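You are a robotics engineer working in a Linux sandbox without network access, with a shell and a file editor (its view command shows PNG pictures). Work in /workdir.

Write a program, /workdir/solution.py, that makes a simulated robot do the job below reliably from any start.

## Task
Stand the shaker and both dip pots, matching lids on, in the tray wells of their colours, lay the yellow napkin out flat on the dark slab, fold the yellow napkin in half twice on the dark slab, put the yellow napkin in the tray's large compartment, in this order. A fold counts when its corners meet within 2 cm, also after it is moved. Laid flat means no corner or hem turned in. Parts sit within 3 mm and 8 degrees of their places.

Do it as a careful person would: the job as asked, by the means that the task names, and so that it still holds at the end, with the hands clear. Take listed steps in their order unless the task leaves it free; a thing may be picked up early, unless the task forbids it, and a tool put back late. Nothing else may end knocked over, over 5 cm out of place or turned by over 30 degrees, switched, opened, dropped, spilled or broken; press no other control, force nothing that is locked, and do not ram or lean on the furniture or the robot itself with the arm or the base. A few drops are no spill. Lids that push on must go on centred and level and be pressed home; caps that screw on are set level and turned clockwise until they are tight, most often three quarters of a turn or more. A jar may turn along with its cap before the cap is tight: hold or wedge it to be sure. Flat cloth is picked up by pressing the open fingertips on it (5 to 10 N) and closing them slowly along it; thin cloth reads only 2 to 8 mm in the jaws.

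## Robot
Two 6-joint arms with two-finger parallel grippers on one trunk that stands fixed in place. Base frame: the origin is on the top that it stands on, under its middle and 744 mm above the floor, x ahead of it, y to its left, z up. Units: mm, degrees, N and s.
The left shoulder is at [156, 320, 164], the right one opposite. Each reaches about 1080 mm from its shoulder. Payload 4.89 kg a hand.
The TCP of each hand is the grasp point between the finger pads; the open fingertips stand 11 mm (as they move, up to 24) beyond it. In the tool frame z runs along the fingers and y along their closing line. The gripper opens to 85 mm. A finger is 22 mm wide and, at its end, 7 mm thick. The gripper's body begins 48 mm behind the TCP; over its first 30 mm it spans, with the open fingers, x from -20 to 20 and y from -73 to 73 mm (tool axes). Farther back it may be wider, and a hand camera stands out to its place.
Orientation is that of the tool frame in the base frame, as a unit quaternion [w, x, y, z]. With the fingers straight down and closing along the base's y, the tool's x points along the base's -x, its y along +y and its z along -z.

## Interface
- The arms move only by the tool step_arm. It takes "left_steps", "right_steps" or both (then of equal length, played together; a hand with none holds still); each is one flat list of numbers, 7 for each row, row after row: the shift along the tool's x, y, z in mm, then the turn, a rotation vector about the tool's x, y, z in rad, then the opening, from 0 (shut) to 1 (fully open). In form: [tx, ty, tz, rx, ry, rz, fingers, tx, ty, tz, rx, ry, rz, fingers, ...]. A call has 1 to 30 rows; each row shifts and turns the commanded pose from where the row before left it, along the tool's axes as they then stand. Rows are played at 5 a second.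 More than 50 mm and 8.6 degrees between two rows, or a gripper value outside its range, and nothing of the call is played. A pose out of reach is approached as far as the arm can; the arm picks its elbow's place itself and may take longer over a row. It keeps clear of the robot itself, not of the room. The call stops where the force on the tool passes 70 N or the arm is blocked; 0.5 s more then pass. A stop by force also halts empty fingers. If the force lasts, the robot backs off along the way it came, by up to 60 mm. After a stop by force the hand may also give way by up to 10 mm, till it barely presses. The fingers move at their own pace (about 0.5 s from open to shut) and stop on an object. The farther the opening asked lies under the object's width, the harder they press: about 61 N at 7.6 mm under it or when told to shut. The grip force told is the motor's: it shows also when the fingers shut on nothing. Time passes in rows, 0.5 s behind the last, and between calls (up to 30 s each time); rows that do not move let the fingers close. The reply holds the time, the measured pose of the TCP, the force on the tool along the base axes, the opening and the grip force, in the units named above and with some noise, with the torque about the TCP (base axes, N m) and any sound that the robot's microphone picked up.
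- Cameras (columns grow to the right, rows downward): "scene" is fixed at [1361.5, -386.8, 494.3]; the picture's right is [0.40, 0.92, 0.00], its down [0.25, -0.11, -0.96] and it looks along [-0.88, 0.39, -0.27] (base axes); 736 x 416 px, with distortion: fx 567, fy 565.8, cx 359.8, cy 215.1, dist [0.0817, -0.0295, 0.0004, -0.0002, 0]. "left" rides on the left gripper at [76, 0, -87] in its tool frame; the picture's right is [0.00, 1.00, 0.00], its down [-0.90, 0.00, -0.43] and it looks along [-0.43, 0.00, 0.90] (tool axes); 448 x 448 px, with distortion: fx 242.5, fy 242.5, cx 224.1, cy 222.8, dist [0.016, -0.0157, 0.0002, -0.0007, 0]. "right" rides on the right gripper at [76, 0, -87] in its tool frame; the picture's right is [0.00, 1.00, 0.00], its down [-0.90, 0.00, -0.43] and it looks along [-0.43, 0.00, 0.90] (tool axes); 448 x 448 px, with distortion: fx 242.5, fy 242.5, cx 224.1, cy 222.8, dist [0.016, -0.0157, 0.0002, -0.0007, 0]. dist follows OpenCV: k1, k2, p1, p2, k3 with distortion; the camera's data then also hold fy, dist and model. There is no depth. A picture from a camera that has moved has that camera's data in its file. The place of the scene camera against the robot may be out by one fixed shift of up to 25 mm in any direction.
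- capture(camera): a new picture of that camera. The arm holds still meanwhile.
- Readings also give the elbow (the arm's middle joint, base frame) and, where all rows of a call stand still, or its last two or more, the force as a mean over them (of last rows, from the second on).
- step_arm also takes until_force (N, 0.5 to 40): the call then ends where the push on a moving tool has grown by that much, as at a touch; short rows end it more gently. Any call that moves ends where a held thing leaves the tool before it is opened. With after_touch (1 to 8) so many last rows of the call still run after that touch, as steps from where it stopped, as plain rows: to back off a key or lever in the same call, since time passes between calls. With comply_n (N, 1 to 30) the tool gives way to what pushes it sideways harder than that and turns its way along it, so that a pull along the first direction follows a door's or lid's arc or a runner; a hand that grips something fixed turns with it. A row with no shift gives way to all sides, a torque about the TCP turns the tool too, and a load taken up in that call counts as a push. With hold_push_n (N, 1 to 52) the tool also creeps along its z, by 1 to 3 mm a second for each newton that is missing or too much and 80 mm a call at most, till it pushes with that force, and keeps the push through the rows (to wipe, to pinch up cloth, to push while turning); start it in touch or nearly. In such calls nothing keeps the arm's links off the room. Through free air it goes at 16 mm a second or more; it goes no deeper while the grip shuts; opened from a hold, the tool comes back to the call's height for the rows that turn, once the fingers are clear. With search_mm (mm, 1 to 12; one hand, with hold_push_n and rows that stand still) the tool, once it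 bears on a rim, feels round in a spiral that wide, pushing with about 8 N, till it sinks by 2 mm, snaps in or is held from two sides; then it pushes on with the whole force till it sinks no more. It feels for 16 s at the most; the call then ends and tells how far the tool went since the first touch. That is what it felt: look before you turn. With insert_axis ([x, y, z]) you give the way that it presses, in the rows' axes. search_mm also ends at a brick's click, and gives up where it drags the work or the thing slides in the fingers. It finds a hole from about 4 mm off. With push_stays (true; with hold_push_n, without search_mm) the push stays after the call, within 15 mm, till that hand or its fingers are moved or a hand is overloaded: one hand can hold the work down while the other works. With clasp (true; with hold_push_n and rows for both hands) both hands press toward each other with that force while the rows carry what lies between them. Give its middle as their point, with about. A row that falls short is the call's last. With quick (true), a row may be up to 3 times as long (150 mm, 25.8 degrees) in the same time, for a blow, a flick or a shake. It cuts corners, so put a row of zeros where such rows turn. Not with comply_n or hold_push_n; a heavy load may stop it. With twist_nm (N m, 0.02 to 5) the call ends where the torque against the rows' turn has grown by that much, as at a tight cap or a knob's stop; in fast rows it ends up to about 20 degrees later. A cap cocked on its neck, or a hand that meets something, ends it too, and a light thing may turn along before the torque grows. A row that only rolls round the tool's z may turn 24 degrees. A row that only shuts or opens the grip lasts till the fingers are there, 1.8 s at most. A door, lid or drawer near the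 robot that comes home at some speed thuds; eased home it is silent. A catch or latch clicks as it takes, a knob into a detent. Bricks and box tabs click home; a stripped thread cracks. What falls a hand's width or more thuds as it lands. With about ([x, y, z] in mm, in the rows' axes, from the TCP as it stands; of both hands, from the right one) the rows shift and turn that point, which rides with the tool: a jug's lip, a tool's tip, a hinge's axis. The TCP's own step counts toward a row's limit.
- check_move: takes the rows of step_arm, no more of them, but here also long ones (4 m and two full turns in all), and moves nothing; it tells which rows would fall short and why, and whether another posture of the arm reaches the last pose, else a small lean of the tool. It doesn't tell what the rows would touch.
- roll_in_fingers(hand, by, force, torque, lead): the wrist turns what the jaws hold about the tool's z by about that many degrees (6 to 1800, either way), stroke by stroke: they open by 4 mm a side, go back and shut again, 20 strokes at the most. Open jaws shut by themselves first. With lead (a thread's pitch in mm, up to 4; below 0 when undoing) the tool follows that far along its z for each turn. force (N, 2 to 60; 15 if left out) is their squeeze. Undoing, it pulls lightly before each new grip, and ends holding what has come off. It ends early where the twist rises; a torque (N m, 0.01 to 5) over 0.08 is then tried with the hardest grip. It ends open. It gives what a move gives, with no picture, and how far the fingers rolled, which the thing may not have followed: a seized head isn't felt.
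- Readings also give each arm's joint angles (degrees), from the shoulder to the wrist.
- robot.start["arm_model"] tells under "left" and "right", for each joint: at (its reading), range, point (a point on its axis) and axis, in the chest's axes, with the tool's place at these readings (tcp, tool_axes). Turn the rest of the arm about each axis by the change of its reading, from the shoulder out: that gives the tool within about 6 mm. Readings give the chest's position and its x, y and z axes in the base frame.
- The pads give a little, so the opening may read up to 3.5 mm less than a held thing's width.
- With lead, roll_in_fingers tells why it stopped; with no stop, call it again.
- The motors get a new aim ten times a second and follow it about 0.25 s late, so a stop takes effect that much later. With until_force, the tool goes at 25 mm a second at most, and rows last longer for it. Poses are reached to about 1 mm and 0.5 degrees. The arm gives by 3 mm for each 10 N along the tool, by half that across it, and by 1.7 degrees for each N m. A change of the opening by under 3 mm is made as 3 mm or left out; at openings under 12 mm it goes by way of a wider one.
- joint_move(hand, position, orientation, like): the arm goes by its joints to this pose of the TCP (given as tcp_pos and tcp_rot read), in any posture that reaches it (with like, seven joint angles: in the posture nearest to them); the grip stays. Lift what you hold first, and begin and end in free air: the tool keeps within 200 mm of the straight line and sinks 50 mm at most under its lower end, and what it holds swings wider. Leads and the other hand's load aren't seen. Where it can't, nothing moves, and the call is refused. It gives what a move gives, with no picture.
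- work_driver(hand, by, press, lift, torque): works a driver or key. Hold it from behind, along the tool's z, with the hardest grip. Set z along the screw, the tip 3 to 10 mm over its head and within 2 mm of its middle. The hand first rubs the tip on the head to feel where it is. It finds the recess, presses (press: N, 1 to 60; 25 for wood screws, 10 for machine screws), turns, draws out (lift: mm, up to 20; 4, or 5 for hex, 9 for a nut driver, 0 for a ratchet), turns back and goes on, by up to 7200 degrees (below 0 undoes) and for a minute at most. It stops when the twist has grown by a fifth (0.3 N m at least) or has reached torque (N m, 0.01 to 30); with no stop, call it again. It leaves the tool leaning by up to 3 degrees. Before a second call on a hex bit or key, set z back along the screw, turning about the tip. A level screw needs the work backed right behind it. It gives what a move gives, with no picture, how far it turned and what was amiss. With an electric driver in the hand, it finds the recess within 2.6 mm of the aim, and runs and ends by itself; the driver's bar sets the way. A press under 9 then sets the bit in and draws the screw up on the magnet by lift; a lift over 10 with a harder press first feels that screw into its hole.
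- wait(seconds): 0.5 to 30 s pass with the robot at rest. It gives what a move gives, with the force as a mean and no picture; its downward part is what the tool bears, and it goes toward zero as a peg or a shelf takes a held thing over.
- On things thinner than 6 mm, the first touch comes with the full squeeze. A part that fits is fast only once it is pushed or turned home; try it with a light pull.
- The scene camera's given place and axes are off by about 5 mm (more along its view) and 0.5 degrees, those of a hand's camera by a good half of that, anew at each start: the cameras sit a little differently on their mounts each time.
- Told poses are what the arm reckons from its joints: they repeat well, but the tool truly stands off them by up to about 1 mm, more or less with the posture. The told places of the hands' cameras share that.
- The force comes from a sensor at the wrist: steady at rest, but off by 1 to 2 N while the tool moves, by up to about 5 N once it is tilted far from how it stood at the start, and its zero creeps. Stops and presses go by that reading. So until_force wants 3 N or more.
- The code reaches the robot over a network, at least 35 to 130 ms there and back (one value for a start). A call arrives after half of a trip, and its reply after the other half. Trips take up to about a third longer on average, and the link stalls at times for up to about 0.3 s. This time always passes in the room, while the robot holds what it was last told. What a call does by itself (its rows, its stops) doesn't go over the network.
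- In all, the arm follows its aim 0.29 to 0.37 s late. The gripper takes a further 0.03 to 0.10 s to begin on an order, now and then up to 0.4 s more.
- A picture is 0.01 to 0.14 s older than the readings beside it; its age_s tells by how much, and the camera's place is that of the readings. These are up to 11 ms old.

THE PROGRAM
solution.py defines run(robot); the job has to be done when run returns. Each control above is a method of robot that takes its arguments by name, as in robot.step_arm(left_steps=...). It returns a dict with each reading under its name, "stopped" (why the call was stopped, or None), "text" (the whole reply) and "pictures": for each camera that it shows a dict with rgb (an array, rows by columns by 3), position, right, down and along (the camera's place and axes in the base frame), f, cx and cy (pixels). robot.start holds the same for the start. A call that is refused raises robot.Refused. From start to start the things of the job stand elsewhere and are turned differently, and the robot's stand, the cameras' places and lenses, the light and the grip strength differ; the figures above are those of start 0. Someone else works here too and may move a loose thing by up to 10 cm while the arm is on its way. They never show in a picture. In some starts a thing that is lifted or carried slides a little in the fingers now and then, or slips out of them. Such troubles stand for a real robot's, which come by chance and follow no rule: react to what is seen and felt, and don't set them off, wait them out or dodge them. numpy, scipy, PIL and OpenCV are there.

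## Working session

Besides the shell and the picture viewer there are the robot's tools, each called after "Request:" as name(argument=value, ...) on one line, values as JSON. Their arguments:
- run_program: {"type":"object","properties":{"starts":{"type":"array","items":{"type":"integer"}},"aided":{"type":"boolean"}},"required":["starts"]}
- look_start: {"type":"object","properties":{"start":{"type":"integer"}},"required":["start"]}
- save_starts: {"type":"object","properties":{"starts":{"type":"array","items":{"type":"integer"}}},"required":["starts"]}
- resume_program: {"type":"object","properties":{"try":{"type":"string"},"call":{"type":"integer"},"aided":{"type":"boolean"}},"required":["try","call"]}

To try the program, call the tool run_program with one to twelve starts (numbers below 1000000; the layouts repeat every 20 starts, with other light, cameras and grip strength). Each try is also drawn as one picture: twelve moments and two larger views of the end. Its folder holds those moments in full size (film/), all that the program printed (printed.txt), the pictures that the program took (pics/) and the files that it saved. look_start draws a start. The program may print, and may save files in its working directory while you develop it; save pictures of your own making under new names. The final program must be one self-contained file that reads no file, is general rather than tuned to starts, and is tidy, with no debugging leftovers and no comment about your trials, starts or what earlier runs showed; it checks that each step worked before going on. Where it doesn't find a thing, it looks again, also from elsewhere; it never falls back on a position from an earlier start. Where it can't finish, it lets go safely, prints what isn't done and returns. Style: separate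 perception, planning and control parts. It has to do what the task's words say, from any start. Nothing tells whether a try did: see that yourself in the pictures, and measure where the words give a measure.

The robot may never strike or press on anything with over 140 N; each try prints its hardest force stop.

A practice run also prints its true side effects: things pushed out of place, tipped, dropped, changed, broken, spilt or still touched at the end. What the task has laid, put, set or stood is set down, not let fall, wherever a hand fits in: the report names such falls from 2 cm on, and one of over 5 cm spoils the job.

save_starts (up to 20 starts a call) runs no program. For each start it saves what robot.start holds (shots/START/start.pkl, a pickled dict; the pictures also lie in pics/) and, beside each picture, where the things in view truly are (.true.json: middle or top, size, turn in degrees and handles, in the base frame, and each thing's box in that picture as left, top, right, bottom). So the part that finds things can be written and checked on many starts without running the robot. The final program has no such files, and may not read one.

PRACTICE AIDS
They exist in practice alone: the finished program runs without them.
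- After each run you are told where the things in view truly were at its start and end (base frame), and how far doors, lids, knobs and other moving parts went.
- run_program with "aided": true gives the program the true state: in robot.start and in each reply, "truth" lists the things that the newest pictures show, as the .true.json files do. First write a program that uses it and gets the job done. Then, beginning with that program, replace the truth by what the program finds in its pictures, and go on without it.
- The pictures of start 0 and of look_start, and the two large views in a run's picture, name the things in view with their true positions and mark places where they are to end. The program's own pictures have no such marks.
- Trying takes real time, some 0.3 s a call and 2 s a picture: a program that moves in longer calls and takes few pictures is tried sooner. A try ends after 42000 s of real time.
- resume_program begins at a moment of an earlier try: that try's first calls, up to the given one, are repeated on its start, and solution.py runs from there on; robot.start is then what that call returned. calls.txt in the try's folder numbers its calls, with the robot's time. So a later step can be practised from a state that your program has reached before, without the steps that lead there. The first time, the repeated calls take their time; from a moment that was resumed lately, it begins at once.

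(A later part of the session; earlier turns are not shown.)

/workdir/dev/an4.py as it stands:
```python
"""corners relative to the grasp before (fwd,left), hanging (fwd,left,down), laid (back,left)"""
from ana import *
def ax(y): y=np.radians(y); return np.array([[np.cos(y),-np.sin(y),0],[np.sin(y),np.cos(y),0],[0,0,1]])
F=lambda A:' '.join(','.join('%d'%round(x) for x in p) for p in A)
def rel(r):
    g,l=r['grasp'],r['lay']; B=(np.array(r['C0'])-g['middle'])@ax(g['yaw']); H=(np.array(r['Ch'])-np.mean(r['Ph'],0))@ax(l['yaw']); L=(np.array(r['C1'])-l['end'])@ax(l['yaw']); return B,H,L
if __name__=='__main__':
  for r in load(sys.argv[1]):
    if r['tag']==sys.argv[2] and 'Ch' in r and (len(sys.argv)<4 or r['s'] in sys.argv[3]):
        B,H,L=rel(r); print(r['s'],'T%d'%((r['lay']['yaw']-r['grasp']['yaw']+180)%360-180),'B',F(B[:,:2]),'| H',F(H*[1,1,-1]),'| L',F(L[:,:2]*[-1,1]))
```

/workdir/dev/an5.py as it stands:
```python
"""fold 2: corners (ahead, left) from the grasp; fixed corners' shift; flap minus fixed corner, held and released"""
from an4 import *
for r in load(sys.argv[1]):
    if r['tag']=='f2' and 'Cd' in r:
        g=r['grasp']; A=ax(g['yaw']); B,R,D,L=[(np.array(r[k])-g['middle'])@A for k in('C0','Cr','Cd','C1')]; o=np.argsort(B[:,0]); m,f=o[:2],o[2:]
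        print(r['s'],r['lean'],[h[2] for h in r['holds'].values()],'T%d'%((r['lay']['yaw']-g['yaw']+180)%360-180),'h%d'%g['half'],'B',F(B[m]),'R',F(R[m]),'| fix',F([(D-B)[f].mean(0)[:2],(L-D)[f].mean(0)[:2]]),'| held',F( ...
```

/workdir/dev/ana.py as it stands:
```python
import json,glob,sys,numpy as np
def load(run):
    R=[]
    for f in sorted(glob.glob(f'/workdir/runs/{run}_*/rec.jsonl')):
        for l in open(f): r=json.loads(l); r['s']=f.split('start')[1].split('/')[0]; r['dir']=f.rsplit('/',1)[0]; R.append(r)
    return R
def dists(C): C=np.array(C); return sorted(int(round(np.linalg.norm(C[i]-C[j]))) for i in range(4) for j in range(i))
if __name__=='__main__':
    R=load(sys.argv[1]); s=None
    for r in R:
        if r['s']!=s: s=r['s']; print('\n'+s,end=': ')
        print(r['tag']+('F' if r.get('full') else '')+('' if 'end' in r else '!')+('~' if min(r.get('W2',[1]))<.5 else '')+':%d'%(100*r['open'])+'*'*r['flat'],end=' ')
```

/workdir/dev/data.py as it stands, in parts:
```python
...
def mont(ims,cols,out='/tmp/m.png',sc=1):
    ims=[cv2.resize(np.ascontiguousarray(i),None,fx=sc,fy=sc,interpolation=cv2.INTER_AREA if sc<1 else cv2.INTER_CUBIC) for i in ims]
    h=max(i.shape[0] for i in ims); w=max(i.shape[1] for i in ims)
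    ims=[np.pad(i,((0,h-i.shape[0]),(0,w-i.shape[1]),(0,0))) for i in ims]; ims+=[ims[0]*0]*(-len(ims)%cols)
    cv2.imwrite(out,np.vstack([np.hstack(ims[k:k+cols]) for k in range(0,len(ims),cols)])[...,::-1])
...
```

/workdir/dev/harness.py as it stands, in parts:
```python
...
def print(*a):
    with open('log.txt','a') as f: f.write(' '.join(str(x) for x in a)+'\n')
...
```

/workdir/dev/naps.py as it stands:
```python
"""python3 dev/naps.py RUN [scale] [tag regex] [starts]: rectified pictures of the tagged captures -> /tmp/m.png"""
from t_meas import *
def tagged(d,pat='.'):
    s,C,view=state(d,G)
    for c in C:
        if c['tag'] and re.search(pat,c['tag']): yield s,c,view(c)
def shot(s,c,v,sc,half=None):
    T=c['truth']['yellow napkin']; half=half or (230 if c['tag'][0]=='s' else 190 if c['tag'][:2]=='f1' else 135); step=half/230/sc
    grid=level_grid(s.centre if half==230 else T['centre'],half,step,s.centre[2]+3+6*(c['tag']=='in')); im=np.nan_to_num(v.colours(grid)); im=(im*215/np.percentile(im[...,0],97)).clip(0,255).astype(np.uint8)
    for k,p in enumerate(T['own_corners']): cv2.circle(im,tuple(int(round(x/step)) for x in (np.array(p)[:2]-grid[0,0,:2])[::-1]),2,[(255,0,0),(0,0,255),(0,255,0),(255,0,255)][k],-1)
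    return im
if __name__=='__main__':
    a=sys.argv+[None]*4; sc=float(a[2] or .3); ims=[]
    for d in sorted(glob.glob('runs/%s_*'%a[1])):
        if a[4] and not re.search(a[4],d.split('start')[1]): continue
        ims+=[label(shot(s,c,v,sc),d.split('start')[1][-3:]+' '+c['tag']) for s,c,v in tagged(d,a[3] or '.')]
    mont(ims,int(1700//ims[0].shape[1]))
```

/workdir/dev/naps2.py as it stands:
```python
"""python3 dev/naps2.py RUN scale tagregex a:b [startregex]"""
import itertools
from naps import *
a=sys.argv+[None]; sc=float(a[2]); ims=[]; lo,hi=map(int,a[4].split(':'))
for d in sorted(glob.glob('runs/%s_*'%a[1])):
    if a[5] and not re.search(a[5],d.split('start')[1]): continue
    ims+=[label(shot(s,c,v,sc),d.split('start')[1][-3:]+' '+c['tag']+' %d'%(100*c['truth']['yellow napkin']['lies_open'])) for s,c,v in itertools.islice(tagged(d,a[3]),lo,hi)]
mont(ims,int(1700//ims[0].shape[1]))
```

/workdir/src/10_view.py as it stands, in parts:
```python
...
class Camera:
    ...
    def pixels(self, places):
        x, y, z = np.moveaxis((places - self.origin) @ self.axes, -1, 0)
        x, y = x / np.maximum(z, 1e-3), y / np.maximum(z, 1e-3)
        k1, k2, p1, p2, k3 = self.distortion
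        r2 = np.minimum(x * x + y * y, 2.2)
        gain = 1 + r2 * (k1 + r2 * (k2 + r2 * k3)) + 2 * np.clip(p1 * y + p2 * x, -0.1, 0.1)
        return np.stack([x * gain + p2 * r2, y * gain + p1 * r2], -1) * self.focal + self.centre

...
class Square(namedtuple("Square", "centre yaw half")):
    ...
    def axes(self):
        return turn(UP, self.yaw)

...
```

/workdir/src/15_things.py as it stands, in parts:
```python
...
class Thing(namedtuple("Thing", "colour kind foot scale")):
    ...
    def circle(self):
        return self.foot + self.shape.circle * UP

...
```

```bash
cd /workdir/dev; sed -i "s/r\['lean'\]/r['leans']/" an5.py; python3 an5.py 031; cat > an6.py <<'E'
"""slides: before/after overhang of true corners, box error against the plan, force at the end"""
from an4 import *
for r in load(sys.argv[1]):
    if r.get('kind')=='Slide' and 'Cd' in r:
        c,yaw,_=r['slab']; A=ax(yaw); o=lambda C:((np.array(C)-c)@A-[r['brink'],0,0]); b=r['box']; e=(np.r_[b[0],0]-r['lay']['centre'])@A
        O=o(r['C1']); print(r['s'],r['tag'],r['var'].get('sl'),'cr',r['crease'],'mv',F([((np.array(r['lay']['end'])-r['grasp']['middle'])@A)[:2]]),'T%d'%((r['lay']['yaw']-r['grasp']['yaw']+180)%360-180),'err',F([e[:2]]),'%.1f'%((b[1]-yaw+45)%90-45),'box',F([b[2:]]),'F',F(r['Fd']),'over',F(O[O[:,0]>-30][:,[0,2]]))
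E
python3 an6.py 031
```

```text
781 [0, 25] [30, -15] T-6 h59 B -27,-67,-7 -23,-69,4 R -16,-65,33 -13,-69,30 | fix 3,-1 0,-1 | held -11,11,34 -14,7,28 | laid 7,7,14 5,6,10 W [0.0, 0.0]
827 [0, 25] [-15, 30] T-2 h61 B -19,57,6 -8,74,18 R -13,56,28 -8,75,22 | fix 3,6 0,0 | held -12,-16,32 -14,3,25 | laid 2,-14,15 -2,3,18 W [0.0, 0.0]
892 [-20, -10] [-15, 30] T1 h61 B -23,-74,-5 -20,-70,-5 R -11,-74,30 -9,-70,27 | fix 0,1 0,0 | held -31,-6,34 -31,-1,31 | laid 8,-5,10 -2,-3,16 W [0.0, 0.0]
939 [-20, -10] [30, -15] T0 h63 B -27,-73,-3 -25,-72,-4 R -16,-69,34 -15,-69,32 | fix 10,5 1,0 | held -45,-3,37 -45,-3,36 | laid 14,1,0 -2,-7,6 W [0.0, 0.0]
950 [-20, -10] [30, -15] T-1 h60 B -19,-73,0 -18,-71,-2 R -11,-71,28 -10,-69,24 | fix -1,0 0,0 | held -31,2,32 -31,4,30 | laid 9,-1,12 2,2,10 W [0.0, 0.0]
756 a 1 cr 1.0 mv 84,-75 T0 err -8,21 -9.4 box 324,161 F -1,2,4 over -7,3 1,2
756 a 1 cr 1.0 mv -2,-3 T9 err -5,18 -8.8 box 323,162 F 0,1,5 over -3,2 5,2
756 a 1 cr 1.0 mv -4,-3 T8 err -5,17 -8.6 box 323,162 F 1,1,5 over -2,2 7,2
756 a 1 cr 1.0 mv -5,-3 T8 err -4,17 -8.4 box 323,162 F 1,2,7 over -1,2 8,2
756 a 1 cr 1.0 mv -5,-4 T8 err -4,18 -8.5 box 322,162 F 1,1,5 over -1,2 8,2
756 a 1 cr 1.0 mv -5,-4 T8 err -3,17 -8.2 box 322,162 F 2,1,6 over 2,2 10,1
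756 a 1 cr 1.0 mv -5,-4 T8 err -3,17 -8.3 box 322,162 F 1,1,5 over 1,2 10,1
756 a 1 cr 1.0 mv -6,-4 T8 err -3,17 -8.4 box 322,162 F 1,1,5 over 1,2 9,1
765 a 2 cr -1.0 mv 58,-40 T0 err -1,3 -1.3 box 330,164 F -2,0,3 over 6,1 14,2
765 a 2 cr -1.0 mv 16,-21 T8 err -3,4 -1.4 box 277,166 F -2,1,5 over 11,-47 22,-43
781 a 3 cr -1.0 mv 57,-15 T0 err -11,-3 1.2 box 329,158 F 0,-1,0 over 11,3 16,-1
781 a 3 cr -1.0 mv 9,-41 T-1 err -2,29 -3.0 box 330,159 F 0,0,0 over 23,4 27,-7
781 b 3 cr -1.0 mv 106,-82 T-88 err -5,3 2.5 box 164,163 F 0,1,4 over 4,12 7,2 9,1 7,14
781 b 3 cr -1.0 mv 5,-17 T-2 err -1,3 0.3 box 164,162 F 0,0,1 over 14,6 14,-7 16,-8 17,11
827 a 1 cr 1.0 mv 56,46 T8 err 0,3 -1.3 box 325,162 F -1,-1,6 over 8,18 19,6
827 b 1 cr 1.0 mv 107,82 T89 err 1,0 -2.7 box 165,166 F -1,-1,6 over 9,1 17,-5 15,18 1,16
848 a 2 cr -1.0 mv 56,-40 T0 err -4,7 -2.9 box 330,162 F -1,1,3 over 18,-6 18,-6
892 a 0 cr -1.0 mv 61,-15 T0 err -4,-2 0.2 box 326,162 F -1,1,3 over 17,-4 14,-4
892 b 0 cr -1.0 mv 108,-83 T-90 err -2,0 8.6 box 161,166 F 0,2,1 over 5,7 9,-1 -9,0 3,13
892 b 0 cr -1.0 mv -5,4 T-8 err -2,-2 1.5 box 160,167 F 0,0,3 over 20,6 21,-7 6,0 17,11
917 a 1 cr -1.0 mv 60,-16 T0 err -2,-2 0.8 box 327,163 F -2,0,5 over 16,7 16,-1
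917 a 1 cr -1.0 mv 3,-19 T5 err 4,5 -3.1 box 295,166 F 0,1,5 over 33,-41 22,-47
939 a 2 cr -1.0 mv 60,-16 T1 err -4,-2 0.7 box 325,168 F -2,0,5 over 16,2 17,3
939 b 2 cr -1.0 mv 112,-84 T-92 err 3,4 0.5 box 168,171 F 0,1,5 over 15,-1 24,5 17,0 17,0
950 a 3 cr -1.0 mv 61,-17 T2 err -7,-2 1.8 box 329,162 F 0,0,0 over 10,0 8,0
950 a 3 cr -1.0 mv 5,-16 T-1 err -1,6 -0.7 box 329,162 F 0,1,0 over 19,0 19,-2
950 b 3 cr -1.0 mv 114,-81 T-88 err -4,1 4.4 box 167,166 F 0,1,2 over 6,10 4,0 2,0 4,10
950 b 3 cr -1.0 mv 2,-18 T-4 err 0,1 -0.1 box 167,166 F 0,0,1 over 18,12 16,-4 15,-4 16,10
```

```bash
cd /workdir; python3 dev/naps2.py '031' 0.6 '^(f2|b|in)$' 0:4 '781|827|892|939|950'
```

```text
(no output)
```

View /tmp/m.png

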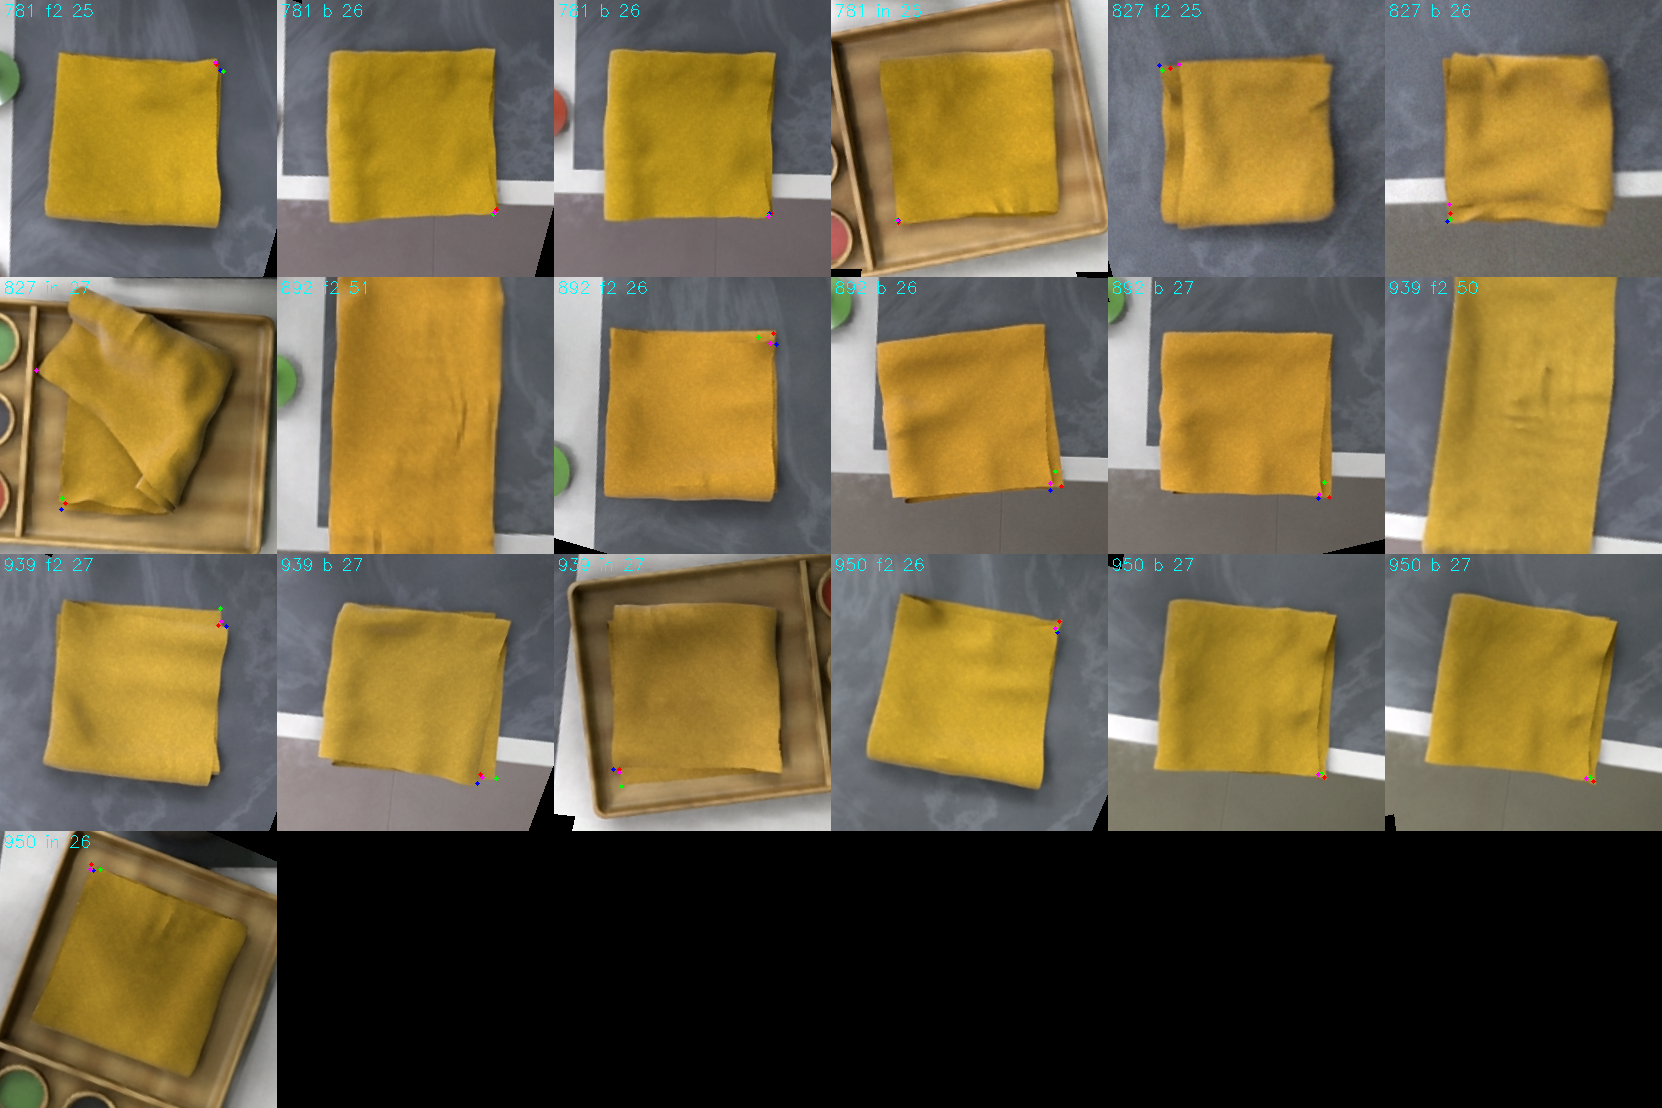

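```bash
cd /workdir/dev; python3 - <<'E'
from ana import *
for r in load('031'):
    if r['tag']=='f1': print(r['s'],np.round(r['box'][2:]),round(r['side']),round(r['area']/np.prod(r['box'][2:]),2),dists(r['C1'])[:2])
E
cd ..; tail -22 runs/031_start802/log.txt | cut -c1-130 | head -8;  python3 dev/naps2.py 031 0.42 '^(s|f1)$' 0:12 '802|848'
```

```text
756 [163. 323.] 324 0.94 [5, 7]
765 [162. 333.] 325 0.92 [8, 8]
781 [160. 326.] 321 0.94 [8, 8]
802 [151. 286.] 329 0.92 [3, 4]
827 [163. 329.] 325 0.91 [11, 19]
848 [163. 329.] 327 0.91 [9, 12]
875 [160. 323.] 317 0.89 [21, 25]
892 [162. 328.] 324 0.94 [5, 19]
917 [164. 327.] 323 0.94 [8, 12]
939 [170. 325.] 327 0.91 [3, 4]
950 [162. 330.] 325 0.94 [3, 6]
  #345 t712.8 step R [231.2, -68.8, 421.3] F[-0.9, -0.8, -0.7] w85.2 g0  
  #346 cap031 right
napkin: the napkin isn't to be seen
  #347 t715.2 step L [440.2, 286.1, 366.8] F[-0.9, -0.1, 1.0] w85.2 g0 R [231.2, -68.8, 421.4] F[-0.9, -0.6, -0.5] w85.2 g0  
  #348 t716.3 step L [440.2, 286.2, 366.8] F[-1.0, 0.0, 0.9] w85.2 g0 R [231.2, -68.8, 421.4] F[-0.8, -0.5, -0.6] w85.2 g0  
  #349 t719.1 step R [223.8, 90.7, 430.2] F[-0.3, -0.8, -0.6] w85.2 g0  
  #350 cap032 right
  #351 t721.1 step R [223.6, 89.6, 421.5] F[-0.9, -0.3, 0.2] w85.2 g0  
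```

View /tmp/m.png

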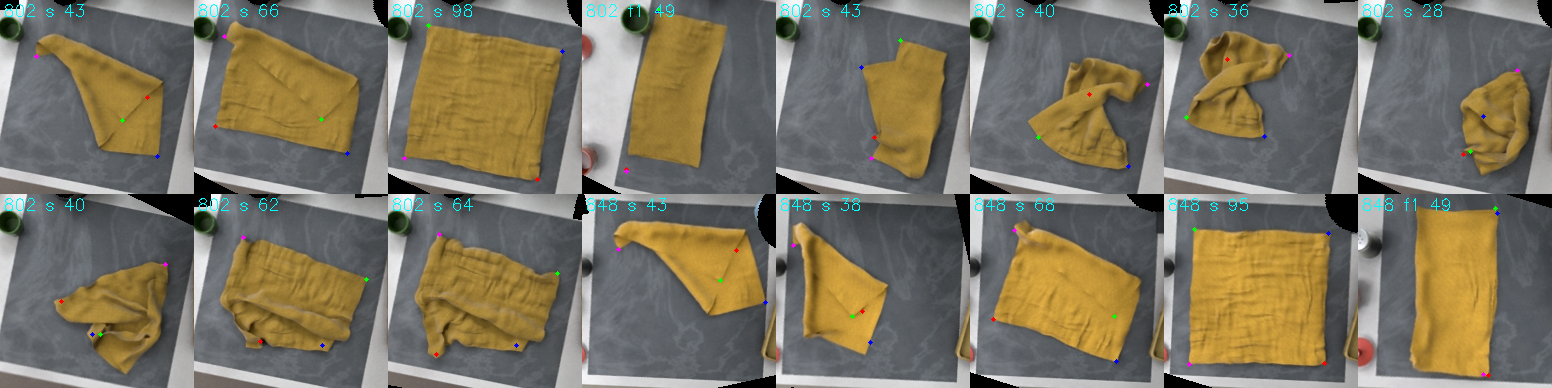

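View /workdir/runs/031_start802/film.png

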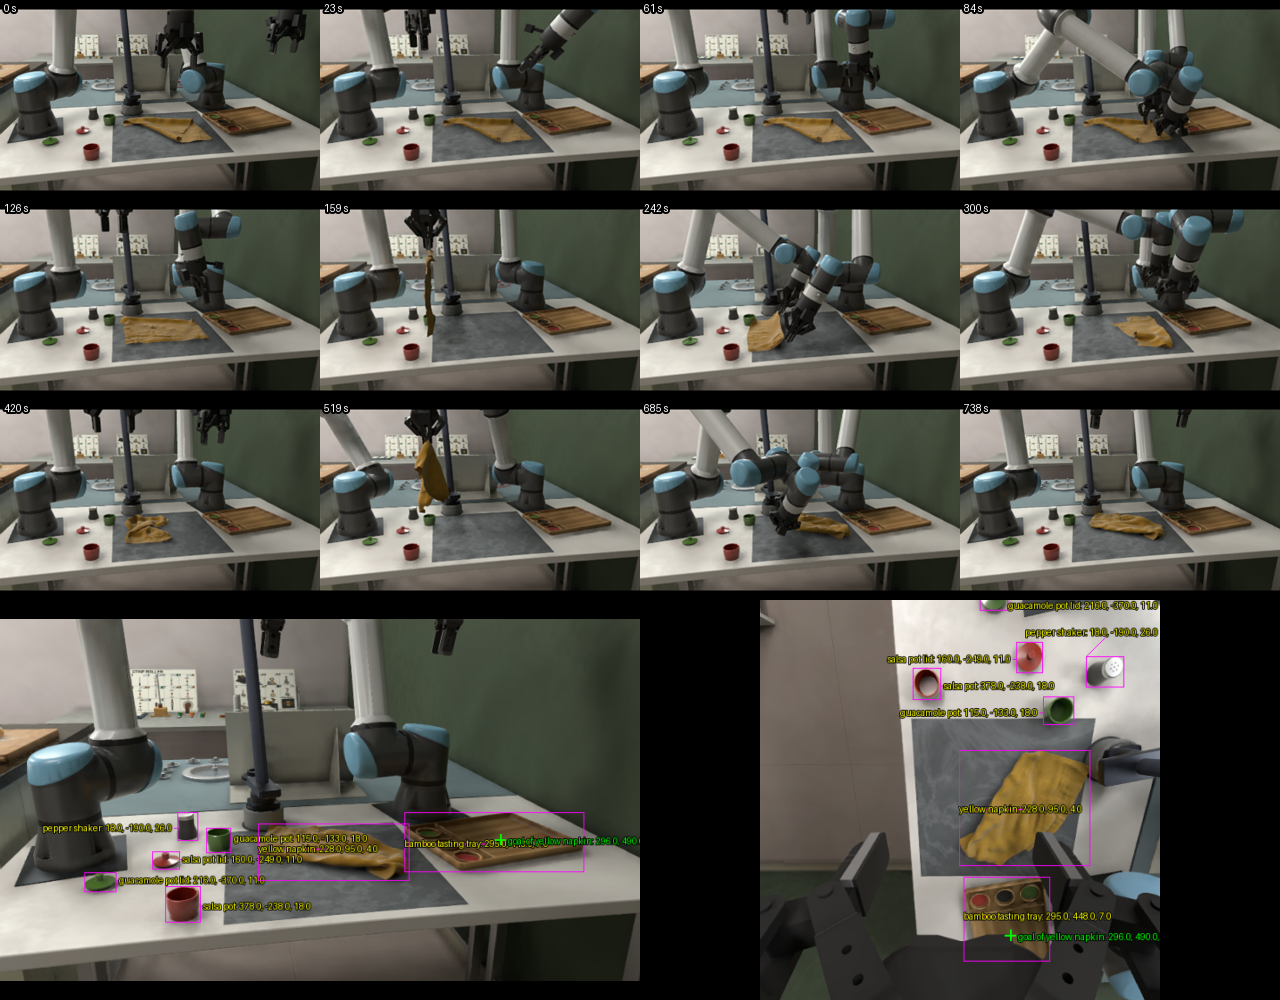

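```bash
cd /workdir; grep -B7 -A4 "tag .* f1" runs/031_start802/log.txt | cut -c1-200; python3 - <<'E'
import pickle,re
n=int(re.search(r'tag (\d+) f1',open('runs/031_start802/log.txt').read())[1])
c=pickle.load(open('runs/031_start802/cap%03d.pk'%n,'rb')); print({k:v for k,v in c['pic'].items() if k!='rgb'}); print({k:v for k,v in c['read'].items() if 'joint' in k or 'tcp' in k})
E
sed -n 1,75p src/10_view.py
```

```text
  #115 t245.1 step L [416.8, 1.0, 37.0] F[0.6, 0.8, 1.2] w30.0 g0 R [130.3, 59.2, 36.1] F[-0.5, -1.6, 0.8] w30.0 g0  
  #116 t246.7 step L [421.6, 22.6, 62.7] F[0.4, 0.2, 1.0] w30.0 g0 R [134.8, 80.6, 62.8] F[0.2, -1.6, 0.4] w30.0 g0  
  #117 t248.4 step L [420.6, 17.4, 166.4] F[-0.9, 0.2, 0.2] w30.0 g0 R [133.7, 74.7, 166.5] F[-0.1, -0.2, -0.7] w30.0 g0  
  #118 t250.0 step L [420.5, 17.3, 166.2] F[-0.7, 0.4, 0.3] w85.2 g0 R [133.8, 74.6, 166.2] F[-0.1, -0.4, -0.4] w85.2 g0  
  #119 t252.4 step L [392.8, 191.3, 367.2] F[-0.8, -0.1, -0.1] w85.2 g0  
  #120 t254.9 step R [202.8, -16.5, 371.1] F[0.1, -0.3, -1.2] w85.2 g0  
  #121 cap019 right
tag 19 f1
> f1 open 0.49 top 14 D [3, 4] vis [140, 284, 144, 280] [6, 11, -1, 0] 200
  #122 t257.6 step L [495.2, 164.8, 414.6] F[-0.5, 0.5, 0.0] w85.2 g0  
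  #123 t259.8 step R [146.3, 18.2, 166.5] F[0.2, -0.3, -0.1] w85.2 g0  
  #124 t262.5 step L [359.7, -28.5, 167.5] F[-0.4, 0.5, 1.1] w85.2 g0  
{'position': array([259.7, -44.9, 467.6]), 'right': array([-0.4403, -0.8978, -0.0046]), 'down': array([-0.856 ,  0.4183,  0.3038]), 'along': array([-0.2709,  0.1378, -0.9527]), 'f': 242.5, 'cx': 224.1, 'cy': 222.8, 'fy': 242.5, 'dist': array([ 0.016 , -0.0157,  0.0002, -0.0007,  0.    ]), 'model': 'radial', 'age_s': 0.048}
{'left_tcp_pos': [392.9, 191.1, 367.1], 'left_tcp_rot': [-0.001, -0.064, 0.998, 0.002], 'left_joint angles': [15.2, -14.8, 0.0, 99.7, 84.8, 90.2, 22.5], 'right_tcp_pos': [202.8, -16.5, 371.1], 'right_tcp_rot': [0.014, 0.972, -0.226, 0.067], 'right_joint angles': [56.8, -10.8, 0.0, 96.8, 87.2, 97.8, -97.1], "right joints allow a turn about the tool's z of": [270.0, -70.0]}


# ======================================================================================
# Perception: pictures
# ======================================================================================

class Camera:
    """The geometry of a picture. `mount` corrects the camera's place (mm) and axes (degrees), along its own axes."""

    def __init__(self, picture, mount=(0.0,) * 6):
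        axes = np.stack([picture["right"], picture["down"], picture["along"]], -1).astype(float)
        self.origin = np.asarray(picture["position"], float) + axes @ mount[:3]
        self.axes = axes @ Rotation.from_rotvec(np.radians(mount[3:])).as_matrix()
        self.focal = np.array([picture["f"], picture.get("fy", picture["f"])], float)
        self.centre = np.array([picture["cx"], picture["cy"]], float)
        self.distortion = np.array(picture.get("dist", np.zeros(5)), float)

    def pixels(self, places):
        x, y, z = np.moveaxis((places - self.origin) @ self.axes, -1, 0)
        x, y = x / np.maximum(z, 1e-3), y / np.maximum(z, 1e-3)
        k1, k2, p1, p2, k3 = self.distortion
        r2 = np.minimum(x * x + y * y, 2.2)
        gain = 1 + r2 * (k1 + r2 * (k2 + r2 * k3)) + 2 * np.clip(p1 * y + p2 * x, -0.1, 0.1)
        return np.stack([x * gain + p2 * r2, y * gain + p1 * r2], -1) * self.focal + self.centre

    def on_level(self, pixels, z):
        """The places at a height that pixels look at."""
        lens = np.array([[self.focal[0], 0, self.centre[0]], [0, self.focal[1], self.centre[1]], [0, 0, 1]])
        flat = cv2.undistortPoints(np.reshape(pixels, (-1, 1, 2)).astype(float), lens, self.distortion)[:, 0]
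        rays = np.c_[flat, np.ones(len(flat))] @ self.axes.T
        return self.origin + rays * ((z - self.origin[2]) / np.minimum(rays[:, 2:], -1e-3))

    def pixel_size(self, place):
        return np.linalg.norm(place - self.origin) / self.focal[0]


class View(Camera):
    """A hand camera's picture, balanced by the colour `white`, with the open gripper and `robot_parts` blanked."""

    def __init__(self, picture, mount=(0.0,) * 6, white=1.0, robot_parts=None):
        super().__init__(picture, mount)
        self.rgb = (np.asarray(picture["rgb"]) / white).astype(np.float32)
        pixels = np.stack(np.indices(self.rgb.shape[:2])[::-1], -1)
        x, y = np.moveaxis((pixels - self.centre) / self.focal, -1, 0)
        self.rgb[y > np.interp(abs(x), [0.27, 0.3, 0.55, 0.8], [0.58, 0.1, 0.1, 0.3])] = np.nan
        if robot_parts is not None:
            coarse = pixels[2::4, 2::4]
            ends = self.on_level(coarse, 50.0)
            gaps = gap(capsules([(self.origin + 0 * ends, ends, 3)]), robot_parts).reshape(coarse.shape[:2])
            self.rgb[cv2.resize(gaps, self.rgb.shape[1::-1]) < 0] = np.nan

    def colours(self, places):
        """The colours seen at a two-dimensional array of places; NaN where they aren't shown."""
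        pixels = np.clip(self.pixels(places), -9, 9999).astype(np.float32)
        return cv2.remap(self.rgb, pixels, None, cv2.INTER_LINEAR, borderValue=(np.nan,) * 3)


def level_grid(centre, half, step, z):
    """Places on a level grid: x grows with the rows and y with the columns."""
    xs, ys = (np.arange(-reach, reach + step / 2, step) for reach in np.broadcast_to(half, 2))
    return np.stack([*np.meshgrid(centre[0] + xs, centre[1] + ys, indexing="ij"), np.full((len(xs), len(ys)), z)], -1)


def tone(colours):
    """Colours on a scale on which a step doesn't depend on the light."""
    return np.log(colours + 8.0)


def tint(colours, name):
    """How surely (0 to 1) colours are of the named kind."""
    tones = tone(colours)
    warm, gold = tones[..., 0] - tones[..., 1], tones[..., 1] - tones[..., 2]
    red = ramp(warm - 0.8 * np.maximum(gold, 0), 0.08, 0.25)
    if name == "red":
        return red
```

```bash
cd /workdir; cat > /tmp/v.py <<'E'
import sys; sys.path.insert(0,'dev')
from naps import *
ims=[]
for s,c,v in list(tagged('runs/031_start802','^(s|f1)$'))[2:5]:
    im=np.asarray(c['pic']['rgb']).copy()
    P=s.centre+np.array([[1,1,0],[1,-1,0],[-1,-1,0],[-1,1,0]])*s.half@s.axes().T
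    for p in v.pixels(P): cv2.circle(im,tuple(int(x) for x in p),3,(255,0,0),-1)
    for p in v.pixels(np.array(c['truth']['yellow napkin']['own_corners'])): cv2.circle(im,tuple(int(x) for x in p),3,(0,0,255),-1)
    ims.append(im); print(c['cam'],v.origin)
mont(ims,3); print(pickle.load(open('runs/031_start802/eyes.pk','rb')))
E
python3 /tmp/v.py
```

```text
right [282.2972684   61.72376877 531.29101465]
right [260.19737981 -44.99053206 472.19072173]
right [282.71913673  62.53736548 531.48875876]
((array([268.63338907,  64.5779129 ,  -1.99905127]), np.float64(-11.280131812266612), np.float64(209.55228382517842)), {'left': array([ 2.62727080e+00, -2.44676190e+00,  4.89798423e-01,  5.29759546e-02,
       -9.41950211e-04, -1.54673220e-02]), 'right': array([-0.15905648,  0.93148218, -4.52084159,  0.35262381,  0.16754688,
        0.1094905 ])}, {'left': array([1.0436896, 0.9798415, 0.9767569], dtype=float32), 'right': array([1.0509195, 1.0035158, 0.9463247], dtype=float32)})
```

View /tmp/m.png

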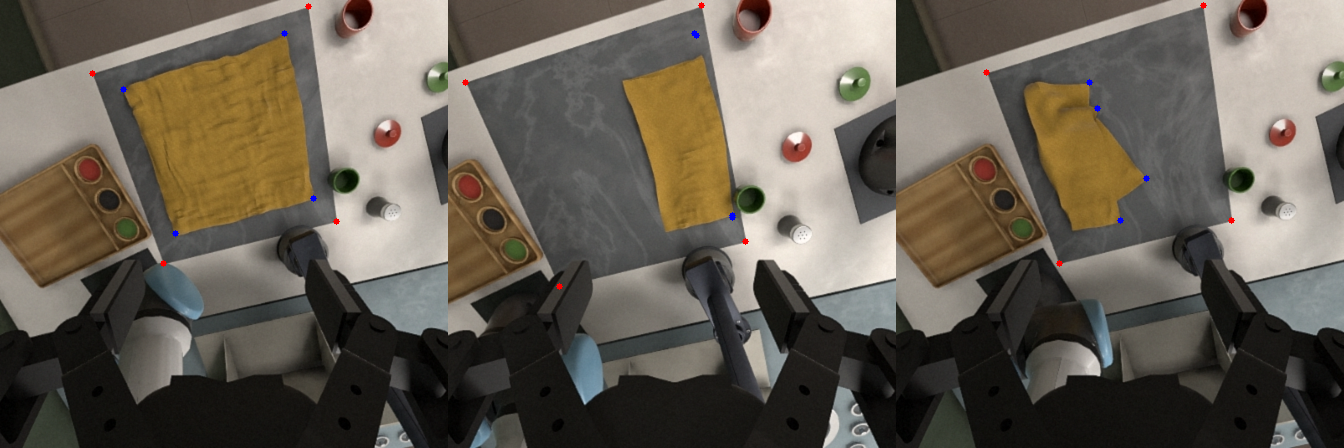

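```bash
cd /workdir/dev; python3 - <<'E'
from an4 import *
n=0
for run in ('027','028','029','030','031'):
  for r in load(run):
    if 'box' not in r: continue
    b=r['box']; C=(np.array(r['C1'])-np.r_[b[0],0])@ax(b[1]); out=(abs(C[:,:2])-np.array(b[2:])/2).max(); n+=1
    if out>14: print(run,r['s'],r['tag'],round(out),np.round(b[2:]),round(r['area']/324**2,2),r['open'],round(r['top']),round(C[:,2].min()))
print(n)
E
ls ../runs/031_start802/ ../runs/031_start802/film | head -60 | tr '\n' ' '
```

```text
027 450 s 16 [320. 277.] 0.67 0.68 32 -2
030 502 s 35 [290. 234.] 0.51 0.66 21 -1
031 802 f1 35 [151. 286.] 0.38 0.49 15 -1
031 875 s 16 [315. 282.] 0.65 0.67 37 -9
433
../runs/031_start802/: calls.txt cap001.pk cap002.pk cap003.pk cap004.pk cap005.pk cap006.pk cap007.pk cap008.pk cap009.pk cap010.pk cap011.pk cap012.pk cap013.pk cap014.pk cap015.pk cap016.pk cap017.pk cap018.pk cap019.pk cap020.pk cap021.pk cap022.pk cap023.pk cap024.pk cap025.pk cap026.pk cap027.pk cap028.pk cap029.pk cap030.pk cap031.pk cap032.pk cap033.pk cap034.pk cap035.pk cap036.pk eyes.pk film film.png log.txt pics printed.txt rec.jsonl solution.py  ../runs/031_start802/film: 00_0s.png 01_23s.png 02_61s.png 03_84s.png 04_126s.png 05_159s.png 06_242s.png 07_300s.png 08_420s.png 09_519s.png 10_685s.png 11_738s.png 
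```

```bash
cd /workdir/dev; python3 - <<'E'
from an4 import *
R=[]
for run in ('027','028','029','030','031'):
  for r in load(run):
    if 'box' not in r: continue
    q=r['area']/324**2/r['open']; R.append(q)
    if q<.87: print(run,r['s'],r['tag'],r['pic'],round(q,2),r['open'])
print(np.percentile(R,[1,5,50,95,99]))
E
cd ..; python3 dev/naps2.py 030 0.42 '^(s|f1)$' 0:12 '502'
```

```text
030 502 s 17 0.77 0.66
030 544 in 33 0.82 0.31
031 802 f1 19 0.78 0.49
031 827 in 34 0.84 0.27
[0.87369433 0.91023028 0.95847547 0.99741461 1.00398008]
```

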